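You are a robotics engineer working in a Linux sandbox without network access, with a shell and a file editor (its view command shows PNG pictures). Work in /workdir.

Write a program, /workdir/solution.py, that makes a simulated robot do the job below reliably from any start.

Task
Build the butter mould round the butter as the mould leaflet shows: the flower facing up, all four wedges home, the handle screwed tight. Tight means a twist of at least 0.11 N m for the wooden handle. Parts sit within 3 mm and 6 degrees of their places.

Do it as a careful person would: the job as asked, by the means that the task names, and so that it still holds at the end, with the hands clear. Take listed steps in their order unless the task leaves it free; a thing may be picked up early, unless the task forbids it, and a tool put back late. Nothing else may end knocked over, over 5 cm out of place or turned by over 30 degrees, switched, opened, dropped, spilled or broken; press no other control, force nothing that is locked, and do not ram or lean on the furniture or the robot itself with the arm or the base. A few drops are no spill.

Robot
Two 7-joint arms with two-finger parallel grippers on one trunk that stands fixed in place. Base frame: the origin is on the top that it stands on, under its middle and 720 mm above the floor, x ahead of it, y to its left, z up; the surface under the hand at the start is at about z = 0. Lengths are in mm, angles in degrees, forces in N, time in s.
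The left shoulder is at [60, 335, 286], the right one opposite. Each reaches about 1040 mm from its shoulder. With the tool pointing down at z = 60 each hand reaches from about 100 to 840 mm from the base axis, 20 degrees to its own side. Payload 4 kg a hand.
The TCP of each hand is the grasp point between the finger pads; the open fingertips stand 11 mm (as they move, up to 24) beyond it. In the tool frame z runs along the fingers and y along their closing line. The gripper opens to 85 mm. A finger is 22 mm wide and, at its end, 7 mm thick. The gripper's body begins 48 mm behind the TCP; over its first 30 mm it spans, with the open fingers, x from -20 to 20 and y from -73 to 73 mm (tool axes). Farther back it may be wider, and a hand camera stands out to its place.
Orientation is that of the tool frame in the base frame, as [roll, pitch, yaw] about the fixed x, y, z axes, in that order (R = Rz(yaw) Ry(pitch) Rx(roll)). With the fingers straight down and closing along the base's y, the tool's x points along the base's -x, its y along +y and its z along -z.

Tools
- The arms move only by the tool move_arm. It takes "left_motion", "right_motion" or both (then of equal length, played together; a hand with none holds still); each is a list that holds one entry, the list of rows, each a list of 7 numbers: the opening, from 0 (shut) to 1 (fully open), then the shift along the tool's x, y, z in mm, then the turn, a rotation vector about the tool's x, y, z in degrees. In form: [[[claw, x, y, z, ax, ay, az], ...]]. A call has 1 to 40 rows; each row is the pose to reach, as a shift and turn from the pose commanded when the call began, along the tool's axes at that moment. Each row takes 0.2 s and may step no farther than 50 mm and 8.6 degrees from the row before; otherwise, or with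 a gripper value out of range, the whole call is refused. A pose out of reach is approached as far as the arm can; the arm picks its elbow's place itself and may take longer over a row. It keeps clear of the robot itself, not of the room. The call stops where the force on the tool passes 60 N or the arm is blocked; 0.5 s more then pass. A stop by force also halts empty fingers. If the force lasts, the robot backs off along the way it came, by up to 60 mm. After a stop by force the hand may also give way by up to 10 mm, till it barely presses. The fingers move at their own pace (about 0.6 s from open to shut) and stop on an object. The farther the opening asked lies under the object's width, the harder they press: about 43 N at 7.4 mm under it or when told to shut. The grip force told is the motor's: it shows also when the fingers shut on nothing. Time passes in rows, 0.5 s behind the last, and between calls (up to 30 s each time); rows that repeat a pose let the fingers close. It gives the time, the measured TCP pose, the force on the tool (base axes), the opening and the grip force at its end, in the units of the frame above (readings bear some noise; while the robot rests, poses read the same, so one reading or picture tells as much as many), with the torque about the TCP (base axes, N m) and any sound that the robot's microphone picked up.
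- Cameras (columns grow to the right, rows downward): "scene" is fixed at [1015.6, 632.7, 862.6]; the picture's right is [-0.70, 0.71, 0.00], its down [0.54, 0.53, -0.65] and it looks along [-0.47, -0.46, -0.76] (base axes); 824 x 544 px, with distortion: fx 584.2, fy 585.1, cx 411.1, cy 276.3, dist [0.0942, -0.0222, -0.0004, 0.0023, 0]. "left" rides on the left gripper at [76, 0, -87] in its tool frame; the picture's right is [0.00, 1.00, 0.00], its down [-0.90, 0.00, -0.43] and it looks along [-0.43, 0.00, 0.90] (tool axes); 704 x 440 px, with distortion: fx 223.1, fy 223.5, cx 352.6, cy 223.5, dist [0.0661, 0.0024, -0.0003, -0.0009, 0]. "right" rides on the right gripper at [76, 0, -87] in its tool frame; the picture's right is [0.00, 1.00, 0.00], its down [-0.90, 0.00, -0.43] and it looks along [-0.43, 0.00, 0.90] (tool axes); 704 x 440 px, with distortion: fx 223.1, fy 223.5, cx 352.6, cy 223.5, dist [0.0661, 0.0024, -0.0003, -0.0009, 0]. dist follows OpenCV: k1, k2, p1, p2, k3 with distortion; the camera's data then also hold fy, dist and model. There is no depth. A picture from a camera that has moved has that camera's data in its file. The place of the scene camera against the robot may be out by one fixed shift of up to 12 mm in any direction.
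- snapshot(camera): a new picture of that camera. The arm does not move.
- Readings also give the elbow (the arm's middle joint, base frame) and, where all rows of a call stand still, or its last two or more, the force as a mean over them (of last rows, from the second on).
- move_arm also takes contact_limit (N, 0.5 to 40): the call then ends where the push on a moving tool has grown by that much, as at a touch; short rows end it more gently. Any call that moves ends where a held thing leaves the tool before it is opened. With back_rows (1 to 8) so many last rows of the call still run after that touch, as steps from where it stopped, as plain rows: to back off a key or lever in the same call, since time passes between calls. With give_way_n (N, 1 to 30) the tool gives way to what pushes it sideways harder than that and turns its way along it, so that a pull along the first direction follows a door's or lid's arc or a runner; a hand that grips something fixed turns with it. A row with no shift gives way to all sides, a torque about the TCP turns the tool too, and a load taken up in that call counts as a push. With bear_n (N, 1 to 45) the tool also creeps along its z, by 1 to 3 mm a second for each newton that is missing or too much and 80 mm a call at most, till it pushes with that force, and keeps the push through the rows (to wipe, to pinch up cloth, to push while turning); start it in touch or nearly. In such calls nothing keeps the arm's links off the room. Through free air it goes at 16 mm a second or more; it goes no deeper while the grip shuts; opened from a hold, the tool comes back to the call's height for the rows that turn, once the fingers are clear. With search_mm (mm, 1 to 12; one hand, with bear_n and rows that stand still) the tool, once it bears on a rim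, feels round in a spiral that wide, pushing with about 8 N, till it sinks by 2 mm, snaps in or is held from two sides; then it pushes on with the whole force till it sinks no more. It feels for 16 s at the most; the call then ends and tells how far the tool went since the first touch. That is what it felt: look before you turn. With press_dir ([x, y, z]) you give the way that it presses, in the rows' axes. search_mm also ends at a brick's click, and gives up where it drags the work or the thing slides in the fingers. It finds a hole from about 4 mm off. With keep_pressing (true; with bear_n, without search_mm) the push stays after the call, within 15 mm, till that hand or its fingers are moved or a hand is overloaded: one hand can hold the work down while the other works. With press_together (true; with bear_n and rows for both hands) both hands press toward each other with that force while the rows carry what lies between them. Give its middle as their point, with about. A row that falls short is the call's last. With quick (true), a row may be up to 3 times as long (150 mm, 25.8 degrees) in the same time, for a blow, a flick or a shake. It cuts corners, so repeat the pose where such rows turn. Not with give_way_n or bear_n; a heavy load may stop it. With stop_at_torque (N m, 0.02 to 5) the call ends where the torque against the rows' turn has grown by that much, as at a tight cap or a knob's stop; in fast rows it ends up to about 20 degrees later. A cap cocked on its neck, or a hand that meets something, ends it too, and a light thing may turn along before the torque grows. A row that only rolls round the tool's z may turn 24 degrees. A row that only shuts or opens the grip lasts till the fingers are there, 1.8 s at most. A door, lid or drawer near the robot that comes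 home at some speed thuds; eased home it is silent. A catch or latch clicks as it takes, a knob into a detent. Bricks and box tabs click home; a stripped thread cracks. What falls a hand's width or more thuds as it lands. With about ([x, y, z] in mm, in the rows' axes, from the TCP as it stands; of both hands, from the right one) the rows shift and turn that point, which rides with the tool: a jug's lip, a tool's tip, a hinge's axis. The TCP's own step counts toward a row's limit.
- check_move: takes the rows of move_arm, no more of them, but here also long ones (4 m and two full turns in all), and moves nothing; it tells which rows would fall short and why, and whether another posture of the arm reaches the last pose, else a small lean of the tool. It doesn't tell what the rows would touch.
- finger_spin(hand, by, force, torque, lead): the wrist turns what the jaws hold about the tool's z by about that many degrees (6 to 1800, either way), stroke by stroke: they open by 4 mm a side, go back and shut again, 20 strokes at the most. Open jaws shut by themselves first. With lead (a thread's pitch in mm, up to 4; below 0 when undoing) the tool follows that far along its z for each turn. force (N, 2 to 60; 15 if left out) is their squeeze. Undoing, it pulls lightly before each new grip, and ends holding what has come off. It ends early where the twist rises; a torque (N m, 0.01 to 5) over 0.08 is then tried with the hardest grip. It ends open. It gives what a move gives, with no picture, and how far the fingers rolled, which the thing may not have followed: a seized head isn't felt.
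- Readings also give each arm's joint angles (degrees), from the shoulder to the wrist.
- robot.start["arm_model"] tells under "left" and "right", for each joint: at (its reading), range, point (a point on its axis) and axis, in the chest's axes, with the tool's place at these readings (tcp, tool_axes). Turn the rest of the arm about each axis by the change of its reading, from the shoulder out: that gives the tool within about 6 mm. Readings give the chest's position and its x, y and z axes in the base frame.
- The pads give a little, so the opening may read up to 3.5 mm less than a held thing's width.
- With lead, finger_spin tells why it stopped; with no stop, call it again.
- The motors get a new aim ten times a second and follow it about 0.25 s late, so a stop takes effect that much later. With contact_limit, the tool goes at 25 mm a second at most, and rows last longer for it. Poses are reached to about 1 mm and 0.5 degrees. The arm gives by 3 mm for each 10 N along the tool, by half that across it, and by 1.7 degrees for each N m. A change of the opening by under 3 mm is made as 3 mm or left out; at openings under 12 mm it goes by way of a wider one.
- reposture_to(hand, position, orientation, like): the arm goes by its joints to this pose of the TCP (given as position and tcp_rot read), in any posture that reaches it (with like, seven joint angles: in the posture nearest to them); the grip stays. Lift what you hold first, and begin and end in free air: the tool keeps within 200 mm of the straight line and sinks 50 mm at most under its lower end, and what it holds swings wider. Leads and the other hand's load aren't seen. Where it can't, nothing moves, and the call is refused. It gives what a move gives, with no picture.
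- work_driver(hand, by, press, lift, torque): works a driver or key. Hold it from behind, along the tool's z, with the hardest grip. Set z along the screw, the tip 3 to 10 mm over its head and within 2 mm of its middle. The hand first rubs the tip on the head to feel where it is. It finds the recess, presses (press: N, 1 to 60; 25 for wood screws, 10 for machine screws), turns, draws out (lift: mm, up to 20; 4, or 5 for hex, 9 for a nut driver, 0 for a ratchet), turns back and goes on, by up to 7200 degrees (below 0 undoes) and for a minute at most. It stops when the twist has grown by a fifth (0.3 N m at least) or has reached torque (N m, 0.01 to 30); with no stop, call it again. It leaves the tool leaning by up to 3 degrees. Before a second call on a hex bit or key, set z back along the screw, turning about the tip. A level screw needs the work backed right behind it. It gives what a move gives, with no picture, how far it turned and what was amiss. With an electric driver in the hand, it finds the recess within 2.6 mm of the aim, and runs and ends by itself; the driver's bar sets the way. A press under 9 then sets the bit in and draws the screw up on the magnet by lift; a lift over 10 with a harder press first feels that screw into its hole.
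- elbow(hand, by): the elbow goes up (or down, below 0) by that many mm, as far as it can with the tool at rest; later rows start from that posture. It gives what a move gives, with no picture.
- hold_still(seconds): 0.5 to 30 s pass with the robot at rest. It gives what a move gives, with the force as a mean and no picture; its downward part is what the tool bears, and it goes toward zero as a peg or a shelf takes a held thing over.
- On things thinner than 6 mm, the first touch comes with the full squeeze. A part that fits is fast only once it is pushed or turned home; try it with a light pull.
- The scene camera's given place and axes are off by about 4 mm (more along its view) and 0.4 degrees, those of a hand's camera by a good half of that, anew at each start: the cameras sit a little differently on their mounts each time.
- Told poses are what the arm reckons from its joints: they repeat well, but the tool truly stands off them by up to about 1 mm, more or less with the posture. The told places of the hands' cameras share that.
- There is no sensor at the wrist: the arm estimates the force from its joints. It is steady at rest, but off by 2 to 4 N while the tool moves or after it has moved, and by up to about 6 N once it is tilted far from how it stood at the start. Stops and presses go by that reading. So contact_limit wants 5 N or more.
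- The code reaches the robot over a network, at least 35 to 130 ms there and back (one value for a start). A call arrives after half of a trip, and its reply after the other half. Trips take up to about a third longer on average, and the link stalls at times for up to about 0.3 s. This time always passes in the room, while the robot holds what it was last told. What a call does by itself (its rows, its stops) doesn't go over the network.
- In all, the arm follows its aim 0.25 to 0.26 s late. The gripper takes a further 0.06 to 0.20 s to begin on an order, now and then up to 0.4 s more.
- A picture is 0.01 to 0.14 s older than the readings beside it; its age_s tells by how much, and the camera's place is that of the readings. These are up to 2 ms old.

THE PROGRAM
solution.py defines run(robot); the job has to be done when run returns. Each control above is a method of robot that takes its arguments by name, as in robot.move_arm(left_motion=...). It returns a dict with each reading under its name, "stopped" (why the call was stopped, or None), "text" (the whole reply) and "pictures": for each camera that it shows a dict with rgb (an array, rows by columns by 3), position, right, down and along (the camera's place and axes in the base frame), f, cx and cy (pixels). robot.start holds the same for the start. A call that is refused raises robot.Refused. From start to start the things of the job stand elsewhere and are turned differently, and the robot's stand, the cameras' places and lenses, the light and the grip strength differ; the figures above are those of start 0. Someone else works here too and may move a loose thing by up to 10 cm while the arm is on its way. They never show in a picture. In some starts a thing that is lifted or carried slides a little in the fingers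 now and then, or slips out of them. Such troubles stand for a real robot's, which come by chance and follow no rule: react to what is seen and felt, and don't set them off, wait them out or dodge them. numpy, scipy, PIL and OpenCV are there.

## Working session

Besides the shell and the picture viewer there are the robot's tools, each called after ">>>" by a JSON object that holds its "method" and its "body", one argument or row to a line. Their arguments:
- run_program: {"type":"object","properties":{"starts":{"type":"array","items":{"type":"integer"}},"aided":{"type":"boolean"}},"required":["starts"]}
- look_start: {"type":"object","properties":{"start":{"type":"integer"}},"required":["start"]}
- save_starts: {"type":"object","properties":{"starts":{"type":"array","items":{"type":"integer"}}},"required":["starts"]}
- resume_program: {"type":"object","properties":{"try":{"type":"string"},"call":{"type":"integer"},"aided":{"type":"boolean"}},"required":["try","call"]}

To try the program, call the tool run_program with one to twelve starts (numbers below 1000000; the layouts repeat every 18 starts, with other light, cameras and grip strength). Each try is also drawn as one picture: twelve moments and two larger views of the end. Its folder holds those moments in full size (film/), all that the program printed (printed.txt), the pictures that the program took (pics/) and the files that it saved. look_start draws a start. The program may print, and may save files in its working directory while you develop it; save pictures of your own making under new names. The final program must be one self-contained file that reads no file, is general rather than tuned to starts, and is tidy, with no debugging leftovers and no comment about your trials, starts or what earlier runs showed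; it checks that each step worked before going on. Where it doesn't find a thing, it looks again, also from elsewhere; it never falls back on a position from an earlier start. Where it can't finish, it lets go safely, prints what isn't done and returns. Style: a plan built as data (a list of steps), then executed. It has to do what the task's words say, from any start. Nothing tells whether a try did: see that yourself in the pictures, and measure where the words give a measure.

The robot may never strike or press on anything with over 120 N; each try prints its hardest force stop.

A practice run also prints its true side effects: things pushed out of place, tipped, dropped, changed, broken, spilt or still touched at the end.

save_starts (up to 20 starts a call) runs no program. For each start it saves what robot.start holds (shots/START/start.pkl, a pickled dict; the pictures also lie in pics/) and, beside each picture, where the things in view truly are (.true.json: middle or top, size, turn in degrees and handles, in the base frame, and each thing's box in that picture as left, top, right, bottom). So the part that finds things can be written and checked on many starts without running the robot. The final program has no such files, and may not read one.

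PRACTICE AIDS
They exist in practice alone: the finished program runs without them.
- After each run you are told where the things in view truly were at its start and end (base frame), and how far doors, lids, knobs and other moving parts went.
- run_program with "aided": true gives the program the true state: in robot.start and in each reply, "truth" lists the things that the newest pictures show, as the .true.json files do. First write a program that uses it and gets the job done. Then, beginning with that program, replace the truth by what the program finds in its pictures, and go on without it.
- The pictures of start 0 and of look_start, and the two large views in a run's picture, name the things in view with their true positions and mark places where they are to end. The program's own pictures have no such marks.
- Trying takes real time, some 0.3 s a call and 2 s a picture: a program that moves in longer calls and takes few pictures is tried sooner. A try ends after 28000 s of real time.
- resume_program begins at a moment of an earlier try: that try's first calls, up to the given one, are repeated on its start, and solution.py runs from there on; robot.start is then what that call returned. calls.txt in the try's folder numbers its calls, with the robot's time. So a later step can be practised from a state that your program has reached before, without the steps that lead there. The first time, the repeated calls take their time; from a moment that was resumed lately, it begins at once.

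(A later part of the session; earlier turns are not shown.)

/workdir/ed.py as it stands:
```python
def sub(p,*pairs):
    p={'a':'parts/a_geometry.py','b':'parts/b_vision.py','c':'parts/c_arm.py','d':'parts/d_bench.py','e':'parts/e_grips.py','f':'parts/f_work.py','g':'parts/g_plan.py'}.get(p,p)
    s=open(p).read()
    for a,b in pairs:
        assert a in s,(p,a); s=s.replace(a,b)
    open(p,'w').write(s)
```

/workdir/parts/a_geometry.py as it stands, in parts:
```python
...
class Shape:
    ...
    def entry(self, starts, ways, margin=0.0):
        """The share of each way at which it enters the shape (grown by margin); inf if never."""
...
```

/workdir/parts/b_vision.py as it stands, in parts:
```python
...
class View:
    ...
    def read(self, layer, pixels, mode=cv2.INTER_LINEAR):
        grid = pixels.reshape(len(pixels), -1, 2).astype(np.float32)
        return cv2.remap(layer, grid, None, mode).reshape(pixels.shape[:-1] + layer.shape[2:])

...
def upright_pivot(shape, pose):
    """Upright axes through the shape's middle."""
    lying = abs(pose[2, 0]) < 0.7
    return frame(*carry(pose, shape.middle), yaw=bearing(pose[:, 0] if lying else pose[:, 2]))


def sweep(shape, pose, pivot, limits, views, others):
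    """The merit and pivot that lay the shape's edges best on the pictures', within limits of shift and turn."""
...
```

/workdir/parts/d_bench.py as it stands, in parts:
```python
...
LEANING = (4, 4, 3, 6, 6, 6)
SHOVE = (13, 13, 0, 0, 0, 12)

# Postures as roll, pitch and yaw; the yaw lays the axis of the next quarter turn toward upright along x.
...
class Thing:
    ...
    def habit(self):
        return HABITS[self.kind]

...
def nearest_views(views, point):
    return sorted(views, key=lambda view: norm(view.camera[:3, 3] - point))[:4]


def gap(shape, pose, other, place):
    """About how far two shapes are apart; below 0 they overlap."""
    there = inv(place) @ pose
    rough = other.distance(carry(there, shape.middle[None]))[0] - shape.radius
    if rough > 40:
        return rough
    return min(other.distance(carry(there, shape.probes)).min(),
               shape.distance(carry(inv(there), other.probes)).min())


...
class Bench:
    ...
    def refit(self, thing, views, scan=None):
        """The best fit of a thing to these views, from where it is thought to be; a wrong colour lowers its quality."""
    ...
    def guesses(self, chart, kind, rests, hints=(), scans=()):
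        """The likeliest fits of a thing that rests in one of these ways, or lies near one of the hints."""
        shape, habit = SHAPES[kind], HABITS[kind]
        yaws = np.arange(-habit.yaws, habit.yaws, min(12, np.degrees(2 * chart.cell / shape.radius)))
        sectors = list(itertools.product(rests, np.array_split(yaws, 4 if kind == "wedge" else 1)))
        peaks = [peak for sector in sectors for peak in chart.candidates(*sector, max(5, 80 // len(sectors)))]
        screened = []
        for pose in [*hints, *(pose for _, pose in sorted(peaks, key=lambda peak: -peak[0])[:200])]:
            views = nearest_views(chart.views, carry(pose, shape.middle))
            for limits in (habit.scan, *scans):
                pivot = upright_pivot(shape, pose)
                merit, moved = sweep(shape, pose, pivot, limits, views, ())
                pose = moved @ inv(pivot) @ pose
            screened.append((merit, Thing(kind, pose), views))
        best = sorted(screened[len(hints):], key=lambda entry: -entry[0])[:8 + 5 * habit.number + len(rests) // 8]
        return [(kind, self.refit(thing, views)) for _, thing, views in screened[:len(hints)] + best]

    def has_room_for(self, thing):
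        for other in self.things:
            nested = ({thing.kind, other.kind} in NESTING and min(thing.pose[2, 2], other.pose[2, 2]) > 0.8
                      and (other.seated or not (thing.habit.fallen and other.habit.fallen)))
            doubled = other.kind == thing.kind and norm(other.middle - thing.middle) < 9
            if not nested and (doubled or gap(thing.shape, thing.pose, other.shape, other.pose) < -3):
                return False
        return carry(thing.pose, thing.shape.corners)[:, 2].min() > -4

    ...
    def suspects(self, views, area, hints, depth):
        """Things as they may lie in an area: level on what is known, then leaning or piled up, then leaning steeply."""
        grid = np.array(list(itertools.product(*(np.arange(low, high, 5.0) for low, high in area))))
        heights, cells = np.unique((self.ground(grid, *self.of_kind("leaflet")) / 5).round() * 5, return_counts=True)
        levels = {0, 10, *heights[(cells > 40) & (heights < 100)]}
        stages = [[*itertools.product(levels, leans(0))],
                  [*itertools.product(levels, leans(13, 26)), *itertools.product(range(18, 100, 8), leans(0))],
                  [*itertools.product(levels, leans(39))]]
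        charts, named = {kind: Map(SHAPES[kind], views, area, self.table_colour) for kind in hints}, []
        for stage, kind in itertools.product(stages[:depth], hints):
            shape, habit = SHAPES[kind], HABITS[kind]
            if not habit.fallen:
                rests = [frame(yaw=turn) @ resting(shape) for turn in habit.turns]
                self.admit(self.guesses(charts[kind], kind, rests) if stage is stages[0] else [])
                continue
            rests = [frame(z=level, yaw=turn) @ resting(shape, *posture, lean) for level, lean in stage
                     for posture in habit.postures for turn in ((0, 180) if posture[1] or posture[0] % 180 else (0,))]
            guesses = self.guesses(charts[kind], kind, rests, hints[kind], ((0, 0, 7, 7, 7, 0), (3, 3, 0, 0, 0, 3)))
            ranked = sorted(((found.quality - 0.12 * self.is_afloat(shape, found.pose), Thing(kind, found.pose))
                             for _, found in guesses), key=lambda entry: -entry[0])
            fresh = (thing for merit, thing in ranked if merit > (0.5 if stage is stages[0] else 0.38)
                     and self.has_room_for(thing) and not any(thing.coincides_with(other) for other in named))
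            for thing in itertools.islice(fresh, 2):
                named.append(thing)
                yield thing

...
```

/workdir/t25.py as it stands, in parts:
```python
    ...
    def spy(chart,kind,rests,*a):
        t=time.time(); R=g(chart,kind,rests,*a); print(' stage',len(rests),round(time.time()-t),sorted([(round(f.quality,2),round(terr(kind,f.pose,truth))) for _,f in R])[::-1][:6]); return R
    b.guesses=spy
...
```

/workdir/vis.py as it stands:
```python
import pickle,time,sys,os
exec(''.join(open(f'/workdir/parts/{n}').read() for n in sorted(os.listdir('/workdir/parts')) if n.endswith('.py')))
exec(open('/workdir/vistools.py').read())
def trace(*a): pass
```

```bash
cd /workdir; grep "review: end" runs/039_start23/log.txt | sed -n 2,9p | cut -c1-150; cat > /tmp/e7.py <<'E'
from ed import sub
s=open('parts/d_bench.py').read()
a=s.index("        screened = []\n"); b=s.index("    def has_room_for")
s=s[:a]+'''
        def swept(pose, limits):
            pivot = upright_pivot(shape, pose)
            merit, moved = sweep(shape, pose, pivot, limits, nearest_views(chart.views, pivot[:3, 3]), ())
            return merit, moved @ inv(pivot) @ pose

        for count, limits in zip((1500, 200, 120, 60), scans or [habit.scan]):
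            peaks = [swept(pose, limits) for pose in likeliest(peaks, count)]
            hints = [swept(pose, limits)[1] for pose in hints]
        things = [Thing(kind, pose) for pose in [*hints, *likeliest(peaks, 8 + 5 * habit.number + len(rests) // 16)]]
        return [(kind, self.refit(thing, nearest_views(chart.views, thing.middle))) for thing in things]

'''+s[b:]
open('parts/d_bench.py','w').write(s)
sub('d',("hints[kind], ((0, 0, 7, 7, 7, 0), (3, 3, 0, 0, 0, 3)))","hints[kind], (NUDGE, habit.scan, TIPPING, NUDGE))"),
("SHOVE = (13, 13, 0, 0, 0, 12)\n","SHOVE, NUDGE, TIPPING = (13, 13, 0, 0, 0, 12), (3, 3, 0, 0, 0, 3), (0, 0, 7, 7, 7, 0)\n"),
("def gap(shape,","""def likeliest(entries, count):
    \"\"\"The items of the best of these pairs of merit and item.\"\"\"
    return [item for _, item in sorted(entries, key=lambda entry: -entry[0])[:count]]


def gap(shape,"""))
E
python3 /tmp/e7.py; sed -i 's/sorted(\[(round(f.quality,2),round(terr(kind,f.pose,truth)))/sorted([(round(float(f.quality),2),round(terr(kind,f.pose,truth)))/' t25.py; ls runs/033_start16/hunts runs/039_start21/hunts | tr '\n' ' '; (python3 t25.py 039_start23 69_0  >/tmp/a.txt 2>&1 &) ;python3 t25.py 039_start23 200_0;  cat /tmp/a.txt | cut -c1-150
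```

```text
  review: end[501.29 139.82  24.25  -0.     0.05   0.33] terr=1.6 q=0.85 l=80 n=420 [501.34 139.34  25.17  -0.11   0.02   0.29] 
  review: end[500.05 259.99  24.16   0.02   0.05   0.44] terr=5.0 q=0.43 l=43 n=601 [499.71 252.09  24.67   0.07   0.08   0.27] 
  review: end[500.47 139.91  24.25  -0.     0.05   0.23] terr=1.1 q=0.83 l=81 n=574 [500.94 139.25  25.1   -0.06   0.03   0.26] 
  review: end[500.34 260.04  24.16   0.02   0.05   0.41] terr=5.1 q=0.46 l=45 n=583 [500.2  251.88  25.34   0.09   0.01   0.29] 
  review: end[500.69 139.96  24.25  -0.     0.05   0.2 ] terr=1.2 q=0.84 l=83 n=480 [501.16 139.12  25.07  -0.06  -0.01   0.33] 
  review: end[500.6  259.85  24.16   0.02   0.05   0.46] terr=4.9 q=0.48 l=43 n=520 [500.38 251.73  25.4    0.07   0.05   0.44] 
  review: end[501.05 139.77  24.25  -0.     0.05   0.24] terr=1.4 q=0.85 l=81 n=432 [501.38 139.11  25.14  -0.06  -0.01   0.32] 
  review: end[500.29 260.09  24.16   0.02   0.05   0.52] terr=5.1 q=0.42 l=36 n=565 [500.05 252.29  25.     0.05  -0.01   0.36] 
runs/033_start16/hunts: 131.pkl 184.pkl 244.pkl 266.pkl 290.pkl 342.pkl 395.pkl 410.pkl 423.pkl 436.pkl 449.pkl 463.pkl 476.pkl 48.pkl 495.pkl 590.pkl 621.pkl 638.pkl 655.pkl 678.pkl 717.pkl 781.pkl 804.pkl 861.pkl 90.pkl  runs/039_start21/hunts: 172_0.pkl 172_1.pkl 193_0.pkl 193_1.pkl 346_1.pkl 443_1.pkl 496_0.pkl 496_1.pkl 549_1.pkl 574_0.pkl 574_1.pkl 629_1.pkl 682_1.pkl 69_1.pkl 737_1.pkl 790_1.pkl 803_0.pkl 858_0.pkl 858_1.pkl [[366.0, 646.0], [112.0, 392.0]] butter [506. 252. 136.] [[487.0, 311.0, 48.0], [487.0, 311.0, 48.0], [487.0, 311.0, 48.0], [487.0, 311.0, 48.0]]
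 stage 30 12 [(0.37, 189), (0.34, 13), (0.33, 100), (0.33, 24), (0.31, 12), (0.3, 23)]
 stage 775 96 [(0.8, 1), (0.8, 1), (0.8, 1), (0.8, 1), (0.8, 1), (0.8, 1)]
 stage 720 104 [(0.8, 1), (0.8, 1), (0.8, 1), (0.8, 1), (0.8, 1), (0.8, 1)]
[[333.0, 613.0], [-72.0, 208.0]] end [473.  68. 100.] [[500.0, 260.0, 60.0], [463.0, 50.0, 41.0], [500.0, 260.0, 60.0], [463.0, 50.0, 41.0], [500.0, 2
 stage 16 15 [(0.38, 125), (0.29, 161), (0.29, 9), (0.28, 154), (0.26, 12), (0.25, 148)]
 stage 428 76 [(0.77, 1), (0.51, 3), (0.48, 7), (0.4, 4), (0.39, 121), (0.38, 112)]
  suspect 1.2
  suspect 3.1
 stage 384 114 [(0.35, 147), (0.26, 120), (0.25, 123), (0.23, 129), (0.23, 111), (0.22, 129)]
```

```bash
cd /workdir; ls; wc -l parts/*.py; cat build.sh; cat dev.json
```

```text
__pycache__
an_b.py
build.sh
col.py
crop.py
dev.json
dev_tail.py
devlib.py
ed.py
ev.py
exp_butter.py
fin.py
he.pkl
lg.py
m1.py
m2.py
m3.py
m4.py
m5.py
m6.py
m7.py
meas.py
mont.py
parts
parts_bak6
parts_v2
pics
runs
sf.py
shots
sim_offline.py
solution.py
start0
t1.py
t10.py
t11.py
t12.py
t13.py
t14.py
t2.py
t20.py
t21.py
t22.py
t23.py
t24.py
t25.py
t26.py
t3.py
t4.py
t5.py
t6.py
t7.py
t8.py
t9.py
v
vis.py
vistools.py
x1.py
x2.py
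x3.py
  233 parts/a_geometry.py
  297 parts/b_vision.py
  163 parts/c_arm.py
  331 parts/d_bench.py
  184 parts/e_grips.py
  506 parts/f_work.py
   48 parts/g_plan.py
 1762 total
#!/bin/bash
# usage: build.sh '{"until":3}'
cd /workdir; echo "${1:-{\}}" > dev.json
cat parts/[a-z]_*.py dev_tail.py > solution.py; python3 -m py_compile solution.py && echo built
{"patience":12,"draws":4,"pick":5,"seed":2,"share":[0.1,0.95]}
```

```bash
cd /workdir; cat parts/a_geometry.py parts/b_vision.py
```

```text
"""Builds the butter mould round the butter, with the left arm and its hand camera.

Things are found by matching their edges to models of their shapes. Poses are 4 x 4
matrices in the robot's base frame; lengths are in mm, angles in degrees.
"""
import copy
import functools
import itertools
from dataclasses import dataclass, field

import cv2
import numpy as np
from numpy.linalg import inv, norm
from scipy.spatial import ConvexHull
from scipy.spatial.transform import Rotation


# ---------------------------------------------------------------- poses

def frame(x=0.0, y=0.0, z=0.0, roll=0.0, pitch=0.0, yaw=0.0):
    pose = np.eye(4)
    pose[:3, :3] = Rotation.from_euler("xyz", [roll, pitch, yaw], degrees=True).as_matrix()
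    pose[:3, 3] = x, y, z
    return pose


def from_change(change):
    """The pose (or poses) for a shift and a rotation vector, given as six numbers."""
    change = np.asarray(change, float)
    pose = np.zeros(change.shape[:-1] + (4, 4))
    pose[..., :3, :3] = Rotation.from_rotvec(change[..., 3:], degrees=True).as_matrix()
    pose[..., :3, 3] = change[..., :3]
    pose[..., 3, 3] = 1
    return pose


def change_between(first, second):
    """The shift and rotation vector that lead from first to second, in first's axes."""
    step = inv(first) @ second
    return np.r_[step[:3, 3], Rotation.from_matrix(step[:3, :3]).as_rotvec(degrees=True)]


def carry(pose, points):
    return points @ pose[:3, :3].T + pose[:3, 3]


def raised(pose, height):
    return frame(z=height) @ pose


def unit(vectors):
    return vectors / np.maximum(norm(vectors, axis=-1, keepdims=True), 1e-9)


def wrapped(angle):
    return (angle + 180) % 360 - 180


def bearing(vector):
    return np.degrees(np.arctan2(vector[1], vector[0]))


def angle_between(first, second):
    return np.degrees(np.arccos(np.clip(unit(first) @ unit(second), -1, 1)))


UP = np.array([0.0, 0.0, 1.0])
HALF_TURN = frame(yaw=180)


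# ---------------------------------------------------------------- shapes

def box(xs, ys, zs):
    return np.array(list(itertools.product(xs, ys, zs)), float)


def both(half):
    return (-half, half)


def ring(radius, z, count=24, x=0.0, y=0.0):
    angles = np.arange(count) * 2 * np.pi / count
    return np.c_[x + radius * np.cos(angles), y + radius * np.sin(angles), np.full(count, z)]


def lathe(*profile):
    return np.vstack([ring(radius, z) for radius, z in profile])


def rounded_box(half_x, half_y, height, radius):
    ball = np.vstack([ring(radius * np.cos(a), radius * np.sin(a), 16)
                      for a in np.radians(np.arange(-90, 91, 22.5))]).round(6)
    corners = np.where(ball > 0, [half_x - radius, half_y - radius, height - radius],
                       [radius - half_x, radius - half_y, radius])
    return np.vstack([(corners + ball) * [i, j, 1] for i in (-1, 1) for j in (-1, 1)])


def rectangle(xs, ys, z):
    return np.array([[xs[0], ys[0], z], [xs[1], ys[0], z], [xs[1], ys[1], z], [xs[0], ys[1], z]], float)


class Shape:
    """Convex pieces with outlines drawn on them, cut into short stretches of edge; its probes lie on them and inside."""

    def __init__(self, pieces, marks=(), colour=None, spacing=4.0):
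        self.colour = colour
        self.pieces, edges = [], []
        for points in pieces:
            hull = ConvexHull(points)
            self.pieces.append(np.unique(hull.equations.round(5), axis=0))
            for i, j in zip(*np.nonzero(hull.neighbors > np.arange(len(hull.neighbors))[:, None])):
                normals = hull.equations[[i, hull.neighbors[i, j]], :3]
                bend = angle_between(*normals)
                if bend > 0.5:
                    edges.append((*points[np.delete(hull.simplices[i], j)], *normals, bend > 50))
        for outline in marks:
            edges += [(a, b, UP, UP, True) for a, b in zip(outline, np.roll(outline, -1, 0))]
        stretches = []
        for a, b, first, second, sharp in edges:
            count = max(1, round(norm(b - a) / spacing))
            stretches += [(a + (b - a) * (k + 0.5) / count, (b - a) / count, first, second, sharp)
                          for k in range(count) if norm(b - a) > 1.2]
        self.points, self.spans, self.normal_a, self.normal_b, self.sharp = map(np.array, zip(*stretches))
        corners = np.vstack(pieces)
        self.corners = corners[ConvexHull(corners).vertices]
        self.middle = (corners.min(0) + corners.max(0)) / 2
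        self.radius = norm(corners - self.middle, axis=1).max()
        self.probes = np.vstack([self.points, *((piece[::len(piece) // 9 + 1] + piece.mean(0)) / 2 for piece in pieces)])

    def entry(self, starts, ways, margin=0.0):
        """The share of each way at which it enters the shape (grown by margin); inf if never."""
        nearest = np.full(len(starts), np.inf)
        for planes in self.pieces:
            height = starts @ planes[:, :3].T + planes[:, 3] - margin
            rate = ways @ planes[:, :3].T
            crossing = -height / np.where(abs(rate) < 1e-9, 1e-9, rate)
            enters = np.where(rate <= -1e-9, crossing, 0).max(1).clip(0)
            leaves = np.where(rate > -1e-9, crossing, 1).min(1).clip(max=1)
            nearest = np.where(enters < leaves, np.minimum(nearest, enters), nearest)
        return nearest

    def distance(self, points):
        """About how far each point lies outside the shape."""
        return np.min([(points @ p[:, :3].T + p[:, 3]).max(1) for p in self.pieces], axis=0)

    def outline(self, eye):
        """Indices of the stretches that show as edges from a point in the shape's own frame."""
        ways = eye - self.points
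        turning = (ways * self.normal_a).sum(1) * (ways * self.normal_b).sum(1) < 0
        chosen = np.flatnonzero(self.sharp | turning)
        return chosen[np.isinf(self.entry(self.points[chosen], ways[chosen], -0.2))]

    def joined_by(self, parts):
        """This shape with others, each given with its pose, fixed to it."""
        whole, parts = copy.copy(self), [(self, np.eye(4)), *parts]
        whole.pieces = [planes @ inv(pose) for shape, pose in parts for planes in shape.pieces]
        whole.points = np.vstack([carry(pose, shape.points) for shape, pose in parts])
        whole.sharp = np.concatenate([shape.sharp for shape, _ in parts])
        whole.spans, whole.normal_a, whole.normal_b = np.concatenate(
            [np.array([shape.spans, shape.normal_a, shape.normal_b]) @ pose[:3, :3].T for shape, pose in parts], 1)
        return whole


# Colours: redness, yellowness and brightness against the table's, each with its spread.
PALE = ((-0.03, 0.03, 0.25), (0.12, 0.14, 0.45))
RUDDY = ((0.14, 0.13, -0.05), (0.05, 0.16, 0.45))
DARK = ((0.05, -0.20, -0.72), (0.12, 0.20, 0.28))
YELLOW = ((-0.14, 0.16, 0.42), (0.08, 0.14, 0.35))
ANY = ((0.0, 0.0, 0.0), (9.0, 9.0, 9.0))
WHITE = ((-0.16, -0.28, 0.35), (0.08, 0.09, 0.40))


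def flower_marks(z):
    petals = [ring(3.9, z, 8, x, y) for x, y, _ in ring(11.4, 0, 8)]
    leaves = [[(19.7, 0), (31, 3.6), (43, 0), (31, -3.6)],
              [(19.7, 0), (30.3, 13.7), (44, 15.6)], [(19.7, 0), (30.3, -13.7), (44, -15.6)]]
    return [ring(4.5, z, 8), *petals,
            *(np.array([(s * x, y, z) for x, y in leaf]) for leaf in leaves for s in (-1, 1))]


def tenon(s):
    return np.vstack([box((s * 27, s * 63), both(8), (26.5, 50.5)), box((s * 67,), both(5.5), (29, 48))])


def window(x, y):
    return rectangle((x - 9.2, x + 9.2), (19.3, 45.7), y)[:, [0, 2, 1]]


RAIL_HOLES = [(105, y) for y in (-69, -23, 23, 69)]

# Each shape stands on z = 0 as it does in the mould, and is gripped across its y.
SHAPES = {
    "base": Shape([box(both(90), both(100), (0, 30))],
                  [rectangle(both(28.8), (y - 8.8, y + 8.8), 30) for y in both(60)], RUDDY),
    "end": Shape([box(both(28), both(8), (0, 71)), tenon(-1), tenon(1)],
                 [rectangle((x - 5.8, x + 5.8), both(4), 50.5) for x in both(50)], PALE),
    "side": Shape([box(both(88), both(8), (0, 65))],
                  [window(x, y) for x in both(60) for y in both(8)], RUDDY),
    "plate": Shape([box(both(50.8), both(26.8), (0, 16))], flower_marks(16), PALE),
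    "butter": Shape([rounded_box(49.7, 26, 38, 3)], [], YELLOW),
    "lid": Shape([box(both(50.8), both(26.9), (0, 14.6)), lathe((13, 13), (13, 28.3)),
                  lathe((5, 27), (5, 39.8), (3.1, 42.8))], [ring(3.1, 42.8, 8)], PALE),
    "wedge": Shape([box(both(4.7), both(7.7), (30, 69.7)),
                    np.vstack([box(both(4.8), both(3.4), (6, 31)), box(both(1.5), both(3.2), (0,))])],
                   [], DARK, 3.0),
    "handle": Shape([lathe((13, 0), (13, 16.5)),
                     lathe((13, 15.6), (16.9, 24), (17.9, 33), (17.5, 42), (15, 48.5), (6.5, 52))],
                    [ring(5.2, 0, 10), ring(15, 48.5)], RUDDY),
    "rack": Shape([box(both(125), both(125), (0, 10)), box((93, 117), both(90), (9, 42))],
                  [ring(6, 42, 8, x, y) for x, y in RAIL_HOLES], ANY, 8.0),
    "board": Shape([box(both(110), both(125), (0, 10))], [], ANY, 8.0),
    "leaflet": Shape([np.vstack([box((92, 97), both(210), (0,)), box((-49,), both(210), (265,))])], [], WHITE, 12.0),
}


def fingertip(opening):
    """How far the fingertips stand beyond the TCP at this opening."""
    return np.sqrt(57.15 ** 2 - (opening / 2 - 4.9) ** 2) - 32.6


@functools.cache
def gripper_shape(opening):
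    """The gripper with its camera and wrist, in the tool frame."""
    half, tip = opening / 2, fingertip(opening)
    finger = [box(both(11), (half, half + 7), (tip - 37.5, tip)),
              np.vstack([box(both(7.5), (half + 3, half + 11), (tip - 4,)),
                         box(both(7.5), (half + 3, half + 16), (tip - 18, tip - 40))]),
              np.vstack([box(both(13), (half, half + 18), (tip - 36,)), box(both(10), (half + 35,), (tip - 44, tip - 56)),
                         box(both(20), (half,), (tip - 52,)), box(both(20), (6,), (-75,)),
                         box(both(14), (68,), (-62, -78))])]
    body = [lathe((22, -48), (41, -70), (41, -100)), lathe((57, -97), (57, -330)),
            box((40, 104), both(26), (-125, -96)), box((0, 90), both(48), (-200, -140))]
    return Shape([piece * [1, s, 1] for piece in finger for s in (-1, 1)] + body, spacing=7.0)


# ---------------------------------------------------------------- pictures

def edge_field(image, blur):
    """Each pixel's edge direction as cos and sin of its double angle, faint edges counting less."""
    smooth = cv2.GaussianBlur(np.log(image + 25), (0, 0), 0.7)
    gx, gy = (cv2.Sobel(smooth, -1, i, 1 - i, scale=1 / 8) for i in (1, 0))
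    xx, yy, xy = (cv2.GaussianBlur((a * b).sum(2), (0, 0), blur) for a, b in ((gx, gx), (gy, gy), (gx, gy)))
    return np.dstack([xx - yy, 2 * xy]) / (xx + yy + 0.04 ** 2)[..., None]


def hues(rgb):
    """Redness, yellowness and brightness, the first two made fairly proof against shade."""
    red, green, blue = np.moveaxis(np.log(rgb + 1), -1, 0)
    return np.stack([red - green + 0.15 * green, green - blue + 0.15 * green, green], -1)


def told_camera(picture):
    pose = frame(*picture["position"])
    axes = np.array([picture[name] for name in ("right", "down", "along")]).T
    pose[:3, :3] = Rotation.from_matrix(axes).as_matrix()
    return pose


class View:
    """A picture of the hand camera, with the places of camera and tool."""

    def __init__(self, picture, tool, camera, gripper):
        self.picture, self.tool, self.camera, self.gripper = picture, tool, camera, gripper
        self.image = cv2.GaussianBlur(picture["rgb"].astype(np.float32), (0, 0), 0.6)
        self.field = edge_field(self.image, 1.3)
        self.free = self.free_of_gripper()

    def free_of_gripper(self):
        rows, columns = self.image.shape[:2]
        p = self.picture
        grid = np.dstack(np.meshgrid(np.arange(1.5, columns, 4), np.arange(1.5, rows, 4)))
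        lens = np.array([[p["f"], 0, p["cx"]], [0, p["fy"], p["cy"]], [0, 0, 1]])
        flat = cv2.undistortPoints(grid.reshape(-1, 1, 2), lens, np.array(p["dist"], float)).reshape(-1, 2)
        eye = inv(self.tool) @ self.camera
        ways = np.c_[flat, np.ones(len(flat))] @ eye[:3, :3].T * 200
        free = np.isinf(self.gripper.entry(eye[:3, 3] + ways * 0.1, ways, 2.5)).reshape(grid.shape[:2])
        return cv2.resize(free.astype(np.float32), (columns, rows))

    def pixels(self, points):
        """Where points show; those far outside the picture get a place outside it."""
        p = self.picture
        local = (points - self.camera[:3, 3]) @ self.camera[:3, :3]
        x, y = np.moveaxis(local[..., :2] / np.maximum(local[..., 2:], 1e-3), -1, 0).clip(-2.5, 2.5)
        k1, k2, p1, p2, k3 = p["dist"]
        r = np.minimum(x * x + y * y, 4)
        scale = 1 + r * (k1 + r * (k2 + r * k3))
        return np.stack([p["f"] * (x * scale + 2 * p1 * x * y + p2 * (r + 2 * x * x)) + p["cx"],
                         p["fy"] * (y * scale + 2 * p2 * x * y + p1 * (r + 2 * y * y)) + p["cy"]], -1)

    def read(self, layer, pixels, mode=cv2.INTER_LINEAR):
        grid = pixels.reshape(len(pixels), -1, 2).astype(np.float32)
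        return cv2.remap(layer, grid, None, mode).reshape(pixels.shape[:-1] + layer.shape[2:])

    def visible(self, shape, pose, others):
        """The stretches of a shape's edges that this picture can show."""
        eye = self.camera[:3, 3]
        chosen = shape.outline(carry(inv(pose), eye))
        points = carry(pose, shape.points[chosen])
        pixels = self.pixels(points)
        inside = ((pixels > 8) & (pixels < np.array(self.image.shape[1::-1]) - 8)).all(1)
        chosen, points = chosen[inside], points[inside]
        for other, place, margin in [(self.gripper, self.tool, 0.6), *((*o, -0.3) for o in others)]:
            local = carry(inv(place), points)
            clear = np.isinf(other.entry(local, (carry(inv(place), eye) - local) * 0.85, margin))
            chosen, points = chosen[clear], points[clear]
        return chosen

    def strips(self, shape, pose, chosen):
        """The middles, lengthwise vectors and normals of these stretches in the picture."""
        middle, half = shape.points[chosen], shape.spans[chosen] * 0.4
        start, end = (self.pixels(carry(pose, middle + s * half)) for s in (-1, 1))
        return (start + end) / 2, end - start, unit((end - start)[:, ::-1] * [-1, 1])

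    def match(self, shape, pose, others, reach):
        """For each visible stretch: its point, its normal, and the offset and strength of the edge near it."""
        chosen = self.visible(shape, pose, others)
        middle, along, normal = self.strips(shape, pose, chosen)
        apart = middle[:, None] - middle
        across, beside = abs((apart * normal).sum(2)), abs((apart * unit(along)).sum(2))
        twins = (abs(normal @ normal.T) > 0.95) & (across > 0.4) & (across < 2) & (beside < norm(along, axis=1) * 0.7)
        keep = (norm(along, axis=1) > 1) & ~twins.any(0)
        if not keep.any():
            return np.zeros((0, 3)), np.zeros((0, 2)), np.zeros(0), np.zeros(0)
        chosen, middle, along, normal = chosen[keep], middle[keep], along[keep], normal[keep]
        offsets = np.arange(-reach - 1, reach + 1.01, 0.25)
        grid = (middle[:, None, None] + along[:, None, None] * np.linspace(-0.5, 0.5, 5)[:, None, None]
                + normal[:, None, None] * offsets[:, None])
        profile = self.read(self.image, grid, cv2.INTER_CUBIC).mean(1)
        slope, offsets = norm(profile[:, 4:] - profile[:, :-4], axis=2), offsets[2:-2]
        peaks = (slope[:, 1:-1] >= slope[:, 2:]) & (slope[:, 1:-1] > slope[:, :-2])
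        merit = peaks * np.sqrt(slope[:, 1:-1]) * np.exp(-0.5 * (offsets[1:-1] / reach) ** 2)
        rows, best = np.arange(len(chosen)), merit.argmax(1) + 1
        before, peak, after = (slope[rows, best + k] for k in (-1, 0, 1))
        offset = offsets[best] + (0.125 * (before - after) / np.minimum(before - 2 * peak + after, -1e-6)).clip(-0.25, 0.25)
        contrast = peak / (profile[rows, best + 2].mean(1) + 25)
        strength = np.clip((contrast - 0.02) / 0.08, 0, 1) * peaks.any(1)
        return shape.points[chosen], normal, offset, strength

    def leverage(self, points, normals, pose):
        """How far the points move along their normals in the picture as a pose shifts and turns."""
        rate = np.stack([((self.pixels(points + 0.05 * axis) - self.pixels(points - 0.05 * axis)) * normals).sum(1)
                         for axis in pose[:3, :3].T], 1) / 0.1
        return np.c_[rate, np.radians(np.cross(carry(inv(pose), points), rate))]


# ---------------------------------------------------------------- fitting a shape to pictures

@dataclass
class Fit:
    """A pose, and the share of the shape's edges that were met: in all views, and in the last one."""
    pose: np.ndarray
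    quality: float
    latest: float
    count: int


def robust_step(leverage, offset, strength, reach, gone, spread):
    """The change that best explains the offsets, given what has changed already and what may."""
    change = np.zeros(len(spread))
    for _ in range(4):
        weight = strength / (1 + ((offset - leverage @ change) / max(0.4, reach / 4)) ** 2) / 0.6 ** 2
        change = np.linalg.solve(leverage.T @ (leverage * weight[:, None]) + np.diag(spread ** -2.0),
                                 leverage.T @ (weight * offset) - gone / spread ** 2)
    return change


def upright_pivot(shape, pose):
    """Upright axes through the shape's middle."""
    lying = abs(pose[2, 0]) < 0.7
    return frame(*carry(pose, shape.middle), yaw=bearing(pose[:, 0] if lying else pose[:, 2]))


def sweep(shape, pose, pivot, limits, views, others):
    """The merit and pivot that lay the shape's edges best on the pictures', within limits of shift and turn."""
    steps = [1.5] * 3 + [min(3.0, np.degrees(2 / shape.radius))] * 3
    axes = [np.linspace(-limit, limit, 2 * min(int(np.ceil(limit / step)), 10) + 1) for limit, step in zip(limits, steps)]
    changes = np.array(list(itertools.product(*axes)))
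    pivots = pivot @ from_change(changes)
    poses, merit, count = pivots @ inv(pivot) @ pose, np.zeros(len(changes)), 10
    for view in views:
        chosen = view.visible(shape, pose, others)
        chosen = chosen[::len(chosen) // 90 + 1]
        if len(chosen):
            x, y = view.strips(shape, pose, chosen)[2].T
            points = shape.points[chosen] @ poses[:, :3, :3].transpose(0, 2, 1) + poses[:, None, :3, 3]
            found = view.read(view.field, view.pixels(points))
            merit += found[..., 0] @ (x * x - y * y) + found[..., 1] @ (2 * x * y)
            count += len(chosen)
    merit = merit / count - 0.02 * ((changes / np.maximum(limits, 1e-6)) ** 2).sum(1)
    return merit.max(), pivots[merit.argmax()]


def fit(shape, pose, spread, views, others=(), pivot=None, scan=None):
    """Refines a pose.

    spread is how far it may be off, along and about the pivot's axes (upright, through the
    shape's middle, if none is given); scan holds the limits of a coarse search made first.
    """
    start = upright_pivot(shape, pose) if pivot is None else pivot
    place, spread = inv(start) @ pose, np.array(spread, float)
    pivot = start if scan is None else sweep(shape, pose, start, scan, views, others)[1]
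    for reach in (3.5, 2.5, 1.8, 1.5, 1.5):
        found = []
        for view in views:
            points, normals, offset, strength = view.match(shape, pivot @ place, others, reach)
            found.append((view.leverage(carry(pivot @ place, points), normals, pivot), offset, strength))
        leverage, offset, strength = map(np.concatenate, zip(*found))
        change = robust_step(leverage, offset, strength, reach, change_between(start, pivot), spread)
        pivot = pivot @ from_change(change)
    hits = strength * np.exp(-0.5 * ((offset - leverage @ change) / 0.7) ** 2)
    latest = hits[len(hits) - len(found[-1][1]):]
    return Fit(pivot @ place, hits.sum() / (len(hits) + 5), latest.sum() / (len(latest) + 5), len(hits))


def unless_beaten(likely, other, lead):
    """The fit that was likelier beforehand, unless the other is better by this much."""
    return other if other.quality > likely.quality + lead else likely


def calibrate(pose, views):
    """Fits the base and the camera's seat on the hand together; returns the fit and the seat's error."""
    shape, start = SHAPES["base"], pose
    spread, error = np.array([9, 9, 0.001, 0.02, 0.02, 3, 2.5, 2.5, 4, 0.3, 0.3, 0.3]), np.eye(4)
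    for reach in (7, 5, 3, 2, 1.5, 1.5, 1.5):
        found = []
        for view in views:
            view.camera = told_camera(view.picture) @ error
            points, normals, offset, strength = view.match(shape, pose, (), reach)
            points = carry(pose, points)
            found.append((np.c_[view.leverage(points, normals, pose), -view.leverage(points, normals, view.camera)],
                          offset, strength))
        leverage, offset, strength = map(np.concatenate, zip(*found))
        gone = np.r_[change_between(start, pose), change_between(np.eye(4), error)]
        change = robust_step(leverage, offset, strength, reach, gone, spread)
        pose, error = pose @ from_change(change[:6]), error @ from_change(change[6:])
    return fit(shape, pose, spread[:6], views), error


# ---------------------------------------------------------------- searching the table

def resting(shape, roll=0.0, pitch=0.0, yaw=0.0, lean=np.eye(4)):
    """The shape turned this way, with its middle over the origin and its lowest point at z = 0."""
    pose = lean @ frame(roll=roll, pitch=pitch, yaw=yaw) @ frame(*-shape.middle)
    return raised(pose, -carry(pose, shape.corners)[:, 2].min())


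def top_points(shape, pose):
    """Points of a shape's upper surface, and points just outside it as seen from above."""
    corners = carry(pose, shape.corners)
    low, high = corners.min(0), corners.max(0)
    step = max(2.0, np.sqrt(np.prod((high - low)[:2]) / 60))
    grid = np.dstack(np.meshgrid(*(np.arange(a - 3 * step, b + 3 * step, step) for a, b in zip(low[:2], high[:2]))))
    starts = np.c_[grid.reshape(-1, 2), np.full(grid.size // 2, high[2] + 1)]
    depth = high[2] - low[2] + 2
    local, ways = carry(inv(pose), starts), np.tile(-pose[2, :3] * depth, (len(starts), 1))
    share = shape.entry(local, ways)
    inner = np.isfinite(shape.entry(local, ways, -1.5))
    outer = np.isinf(shape.entry(local, ways, 3)) & np.isfinite(shape.entry(local, ways, 3 + step))
    top = starts[inner] - UP * depth * share[inner, None]
    return top, np.c_[starts[outer, :2], np.full(outer.sum(), top[:, 2].mean())]


def likeness(colours, colour):
    return np.exp(-0.5 * (((colours - colour[0]) / colour[1]) ** 2).sum(-1)).astype(np.float32)


class Map:
    """Pictures laid onto level planes over a stretch of the table, to search them for one shape."""

    def __init__(self, shape, views, area, table_colour):
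        self.shape, self.views, self.table_colour = shape, views, table_colour
        self.cell = 1.5 if shape.radius < 45 else 2.0 if shape.radius < 120 else 3.0
        self.border = int((1.4 * shape.radius + 12) / self.cell)
        self.xs, self.ys = (np.arange(low, high, self.cell) for low, high in area)
        wide = [np.arange(-self.border, len(a) + self.border) * self.cell + a[0] for a in (self.xs, self.ys)]
        self.grid, self.levels = np.dstack(np.meshgrid(*wide)), {}

    def level(self, z):
        """Edge directions (two layers) and likeness to the shape's colour on the plane at height z."""
        z = 5 * round(z / 5)
        if z not in self.levels:
            points = np.dstack([self.grid, np.full(self.grid.shape[:2], z)])
            total, weights = 0, 0.15
            for view in self.views:
                pixels, ways = view.pixels(points), view.camera[:3, 3] - points
                weight = cv2.erode(view.read(view.free, pixels), np.ones((5, 5)))
                weight *= (unit(ways)[..., 2].clip(0) ** 5).astype(np.float32)
                flat = view.read(view.image, pixels)
                colour = likeness(hues(flat) - self.table_colour, self.shape.colour)
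                total = total + np.dstack([edge_field(flat, 0.9), colour]) * weight[..., None]
                weights = weights + weight
            layers = total / weights[..., None]
            layers[..., :2] -= cv2.GaussianBlur(layers[..., :2], (0, 0), 5)
            self.levels[z] = cv2.split(layers)
        return self.levels[z]

    def candidates(self, pose, yaws, count):
        """The likeliest (merit, pose) of the shape resting as in pose, at any place and these yaws."""
        shape = self.shape
        chosen = shape.outline(carry(inv(pose), UP * 5000))
        spans = unit(shape.spans[chosen] @ pose[:3, :3].T)
        level = np.flatnonzero(abs(spans[:, 2]) < 0.65)
        level = level[np.linspace(0, len(level) - 1, min(len(level), 70)).astype(int)]
        edges, headings = carry(pose, shape.points[chosen[level]]), bearing(spans[level].T)
        inner, outer = top_points(shape, pose)
        best, best_yaw = np.full((len(self.ys), len(self.xs)), -9, np.float32), np.zeros((len(self.ys), len(self.xs)))
        for yaw in yaws:
            merit, double = np.zeros_like(best), np.radians(2 * (headings + yaw))
            for points, layer, weights in ((edges, 0, -np.cos(double)), (edges, 1, -np.sin(double)),
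                                           (inner, 2, np.full(len(inner), 0.35)), (outer, 2, np.full(len(outer), -0.25))):
                cells = np.round(carry(frame(yaw=yaw), points)[:, :2] / self.cell).astype(int) + self.border
                for (i, j), z, weight in zip(cells, points[:, 2], weights / len(points)):
                    part = self.level(z)[layer][j:j + len(self.ys), i:i + len(self.xs)]
                    cv2.scaleAdd(part, weight, merit, merit)
            best_yaw[merit > best] = yaw
            best = np.maximum(best, merit)
        rows, columns = np.nonzero(best == cv2.dilate(best, np.ones((7, 7))))
        return [(best[j, i], frame(self.xs[i], self.ys[j], yaw=best_yaw[j, i]) @ pose)
                for j, i in sorted(zip(rows, columns), key=lambda cell: -best[cell])[:count]]


def colour_match(shape, pose, views, table_colour):
    """How much the top of a shape at this pose has the colour that it should have."""
    points, total, count = top_points(shape, pose)[0], 0, 1e-3
    for view in views:
        pixels = view.pixels(points)
        weight = view.read(view.free, pixels) * unit(view.camera[:3, 3] - points)[:, 2].clip(0) ** 4
        total += weight @ likeness(hues(view.read(view.image, pixels)) - table_colour, shape.colour)
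        count += weight.sum()
    return total / count
```

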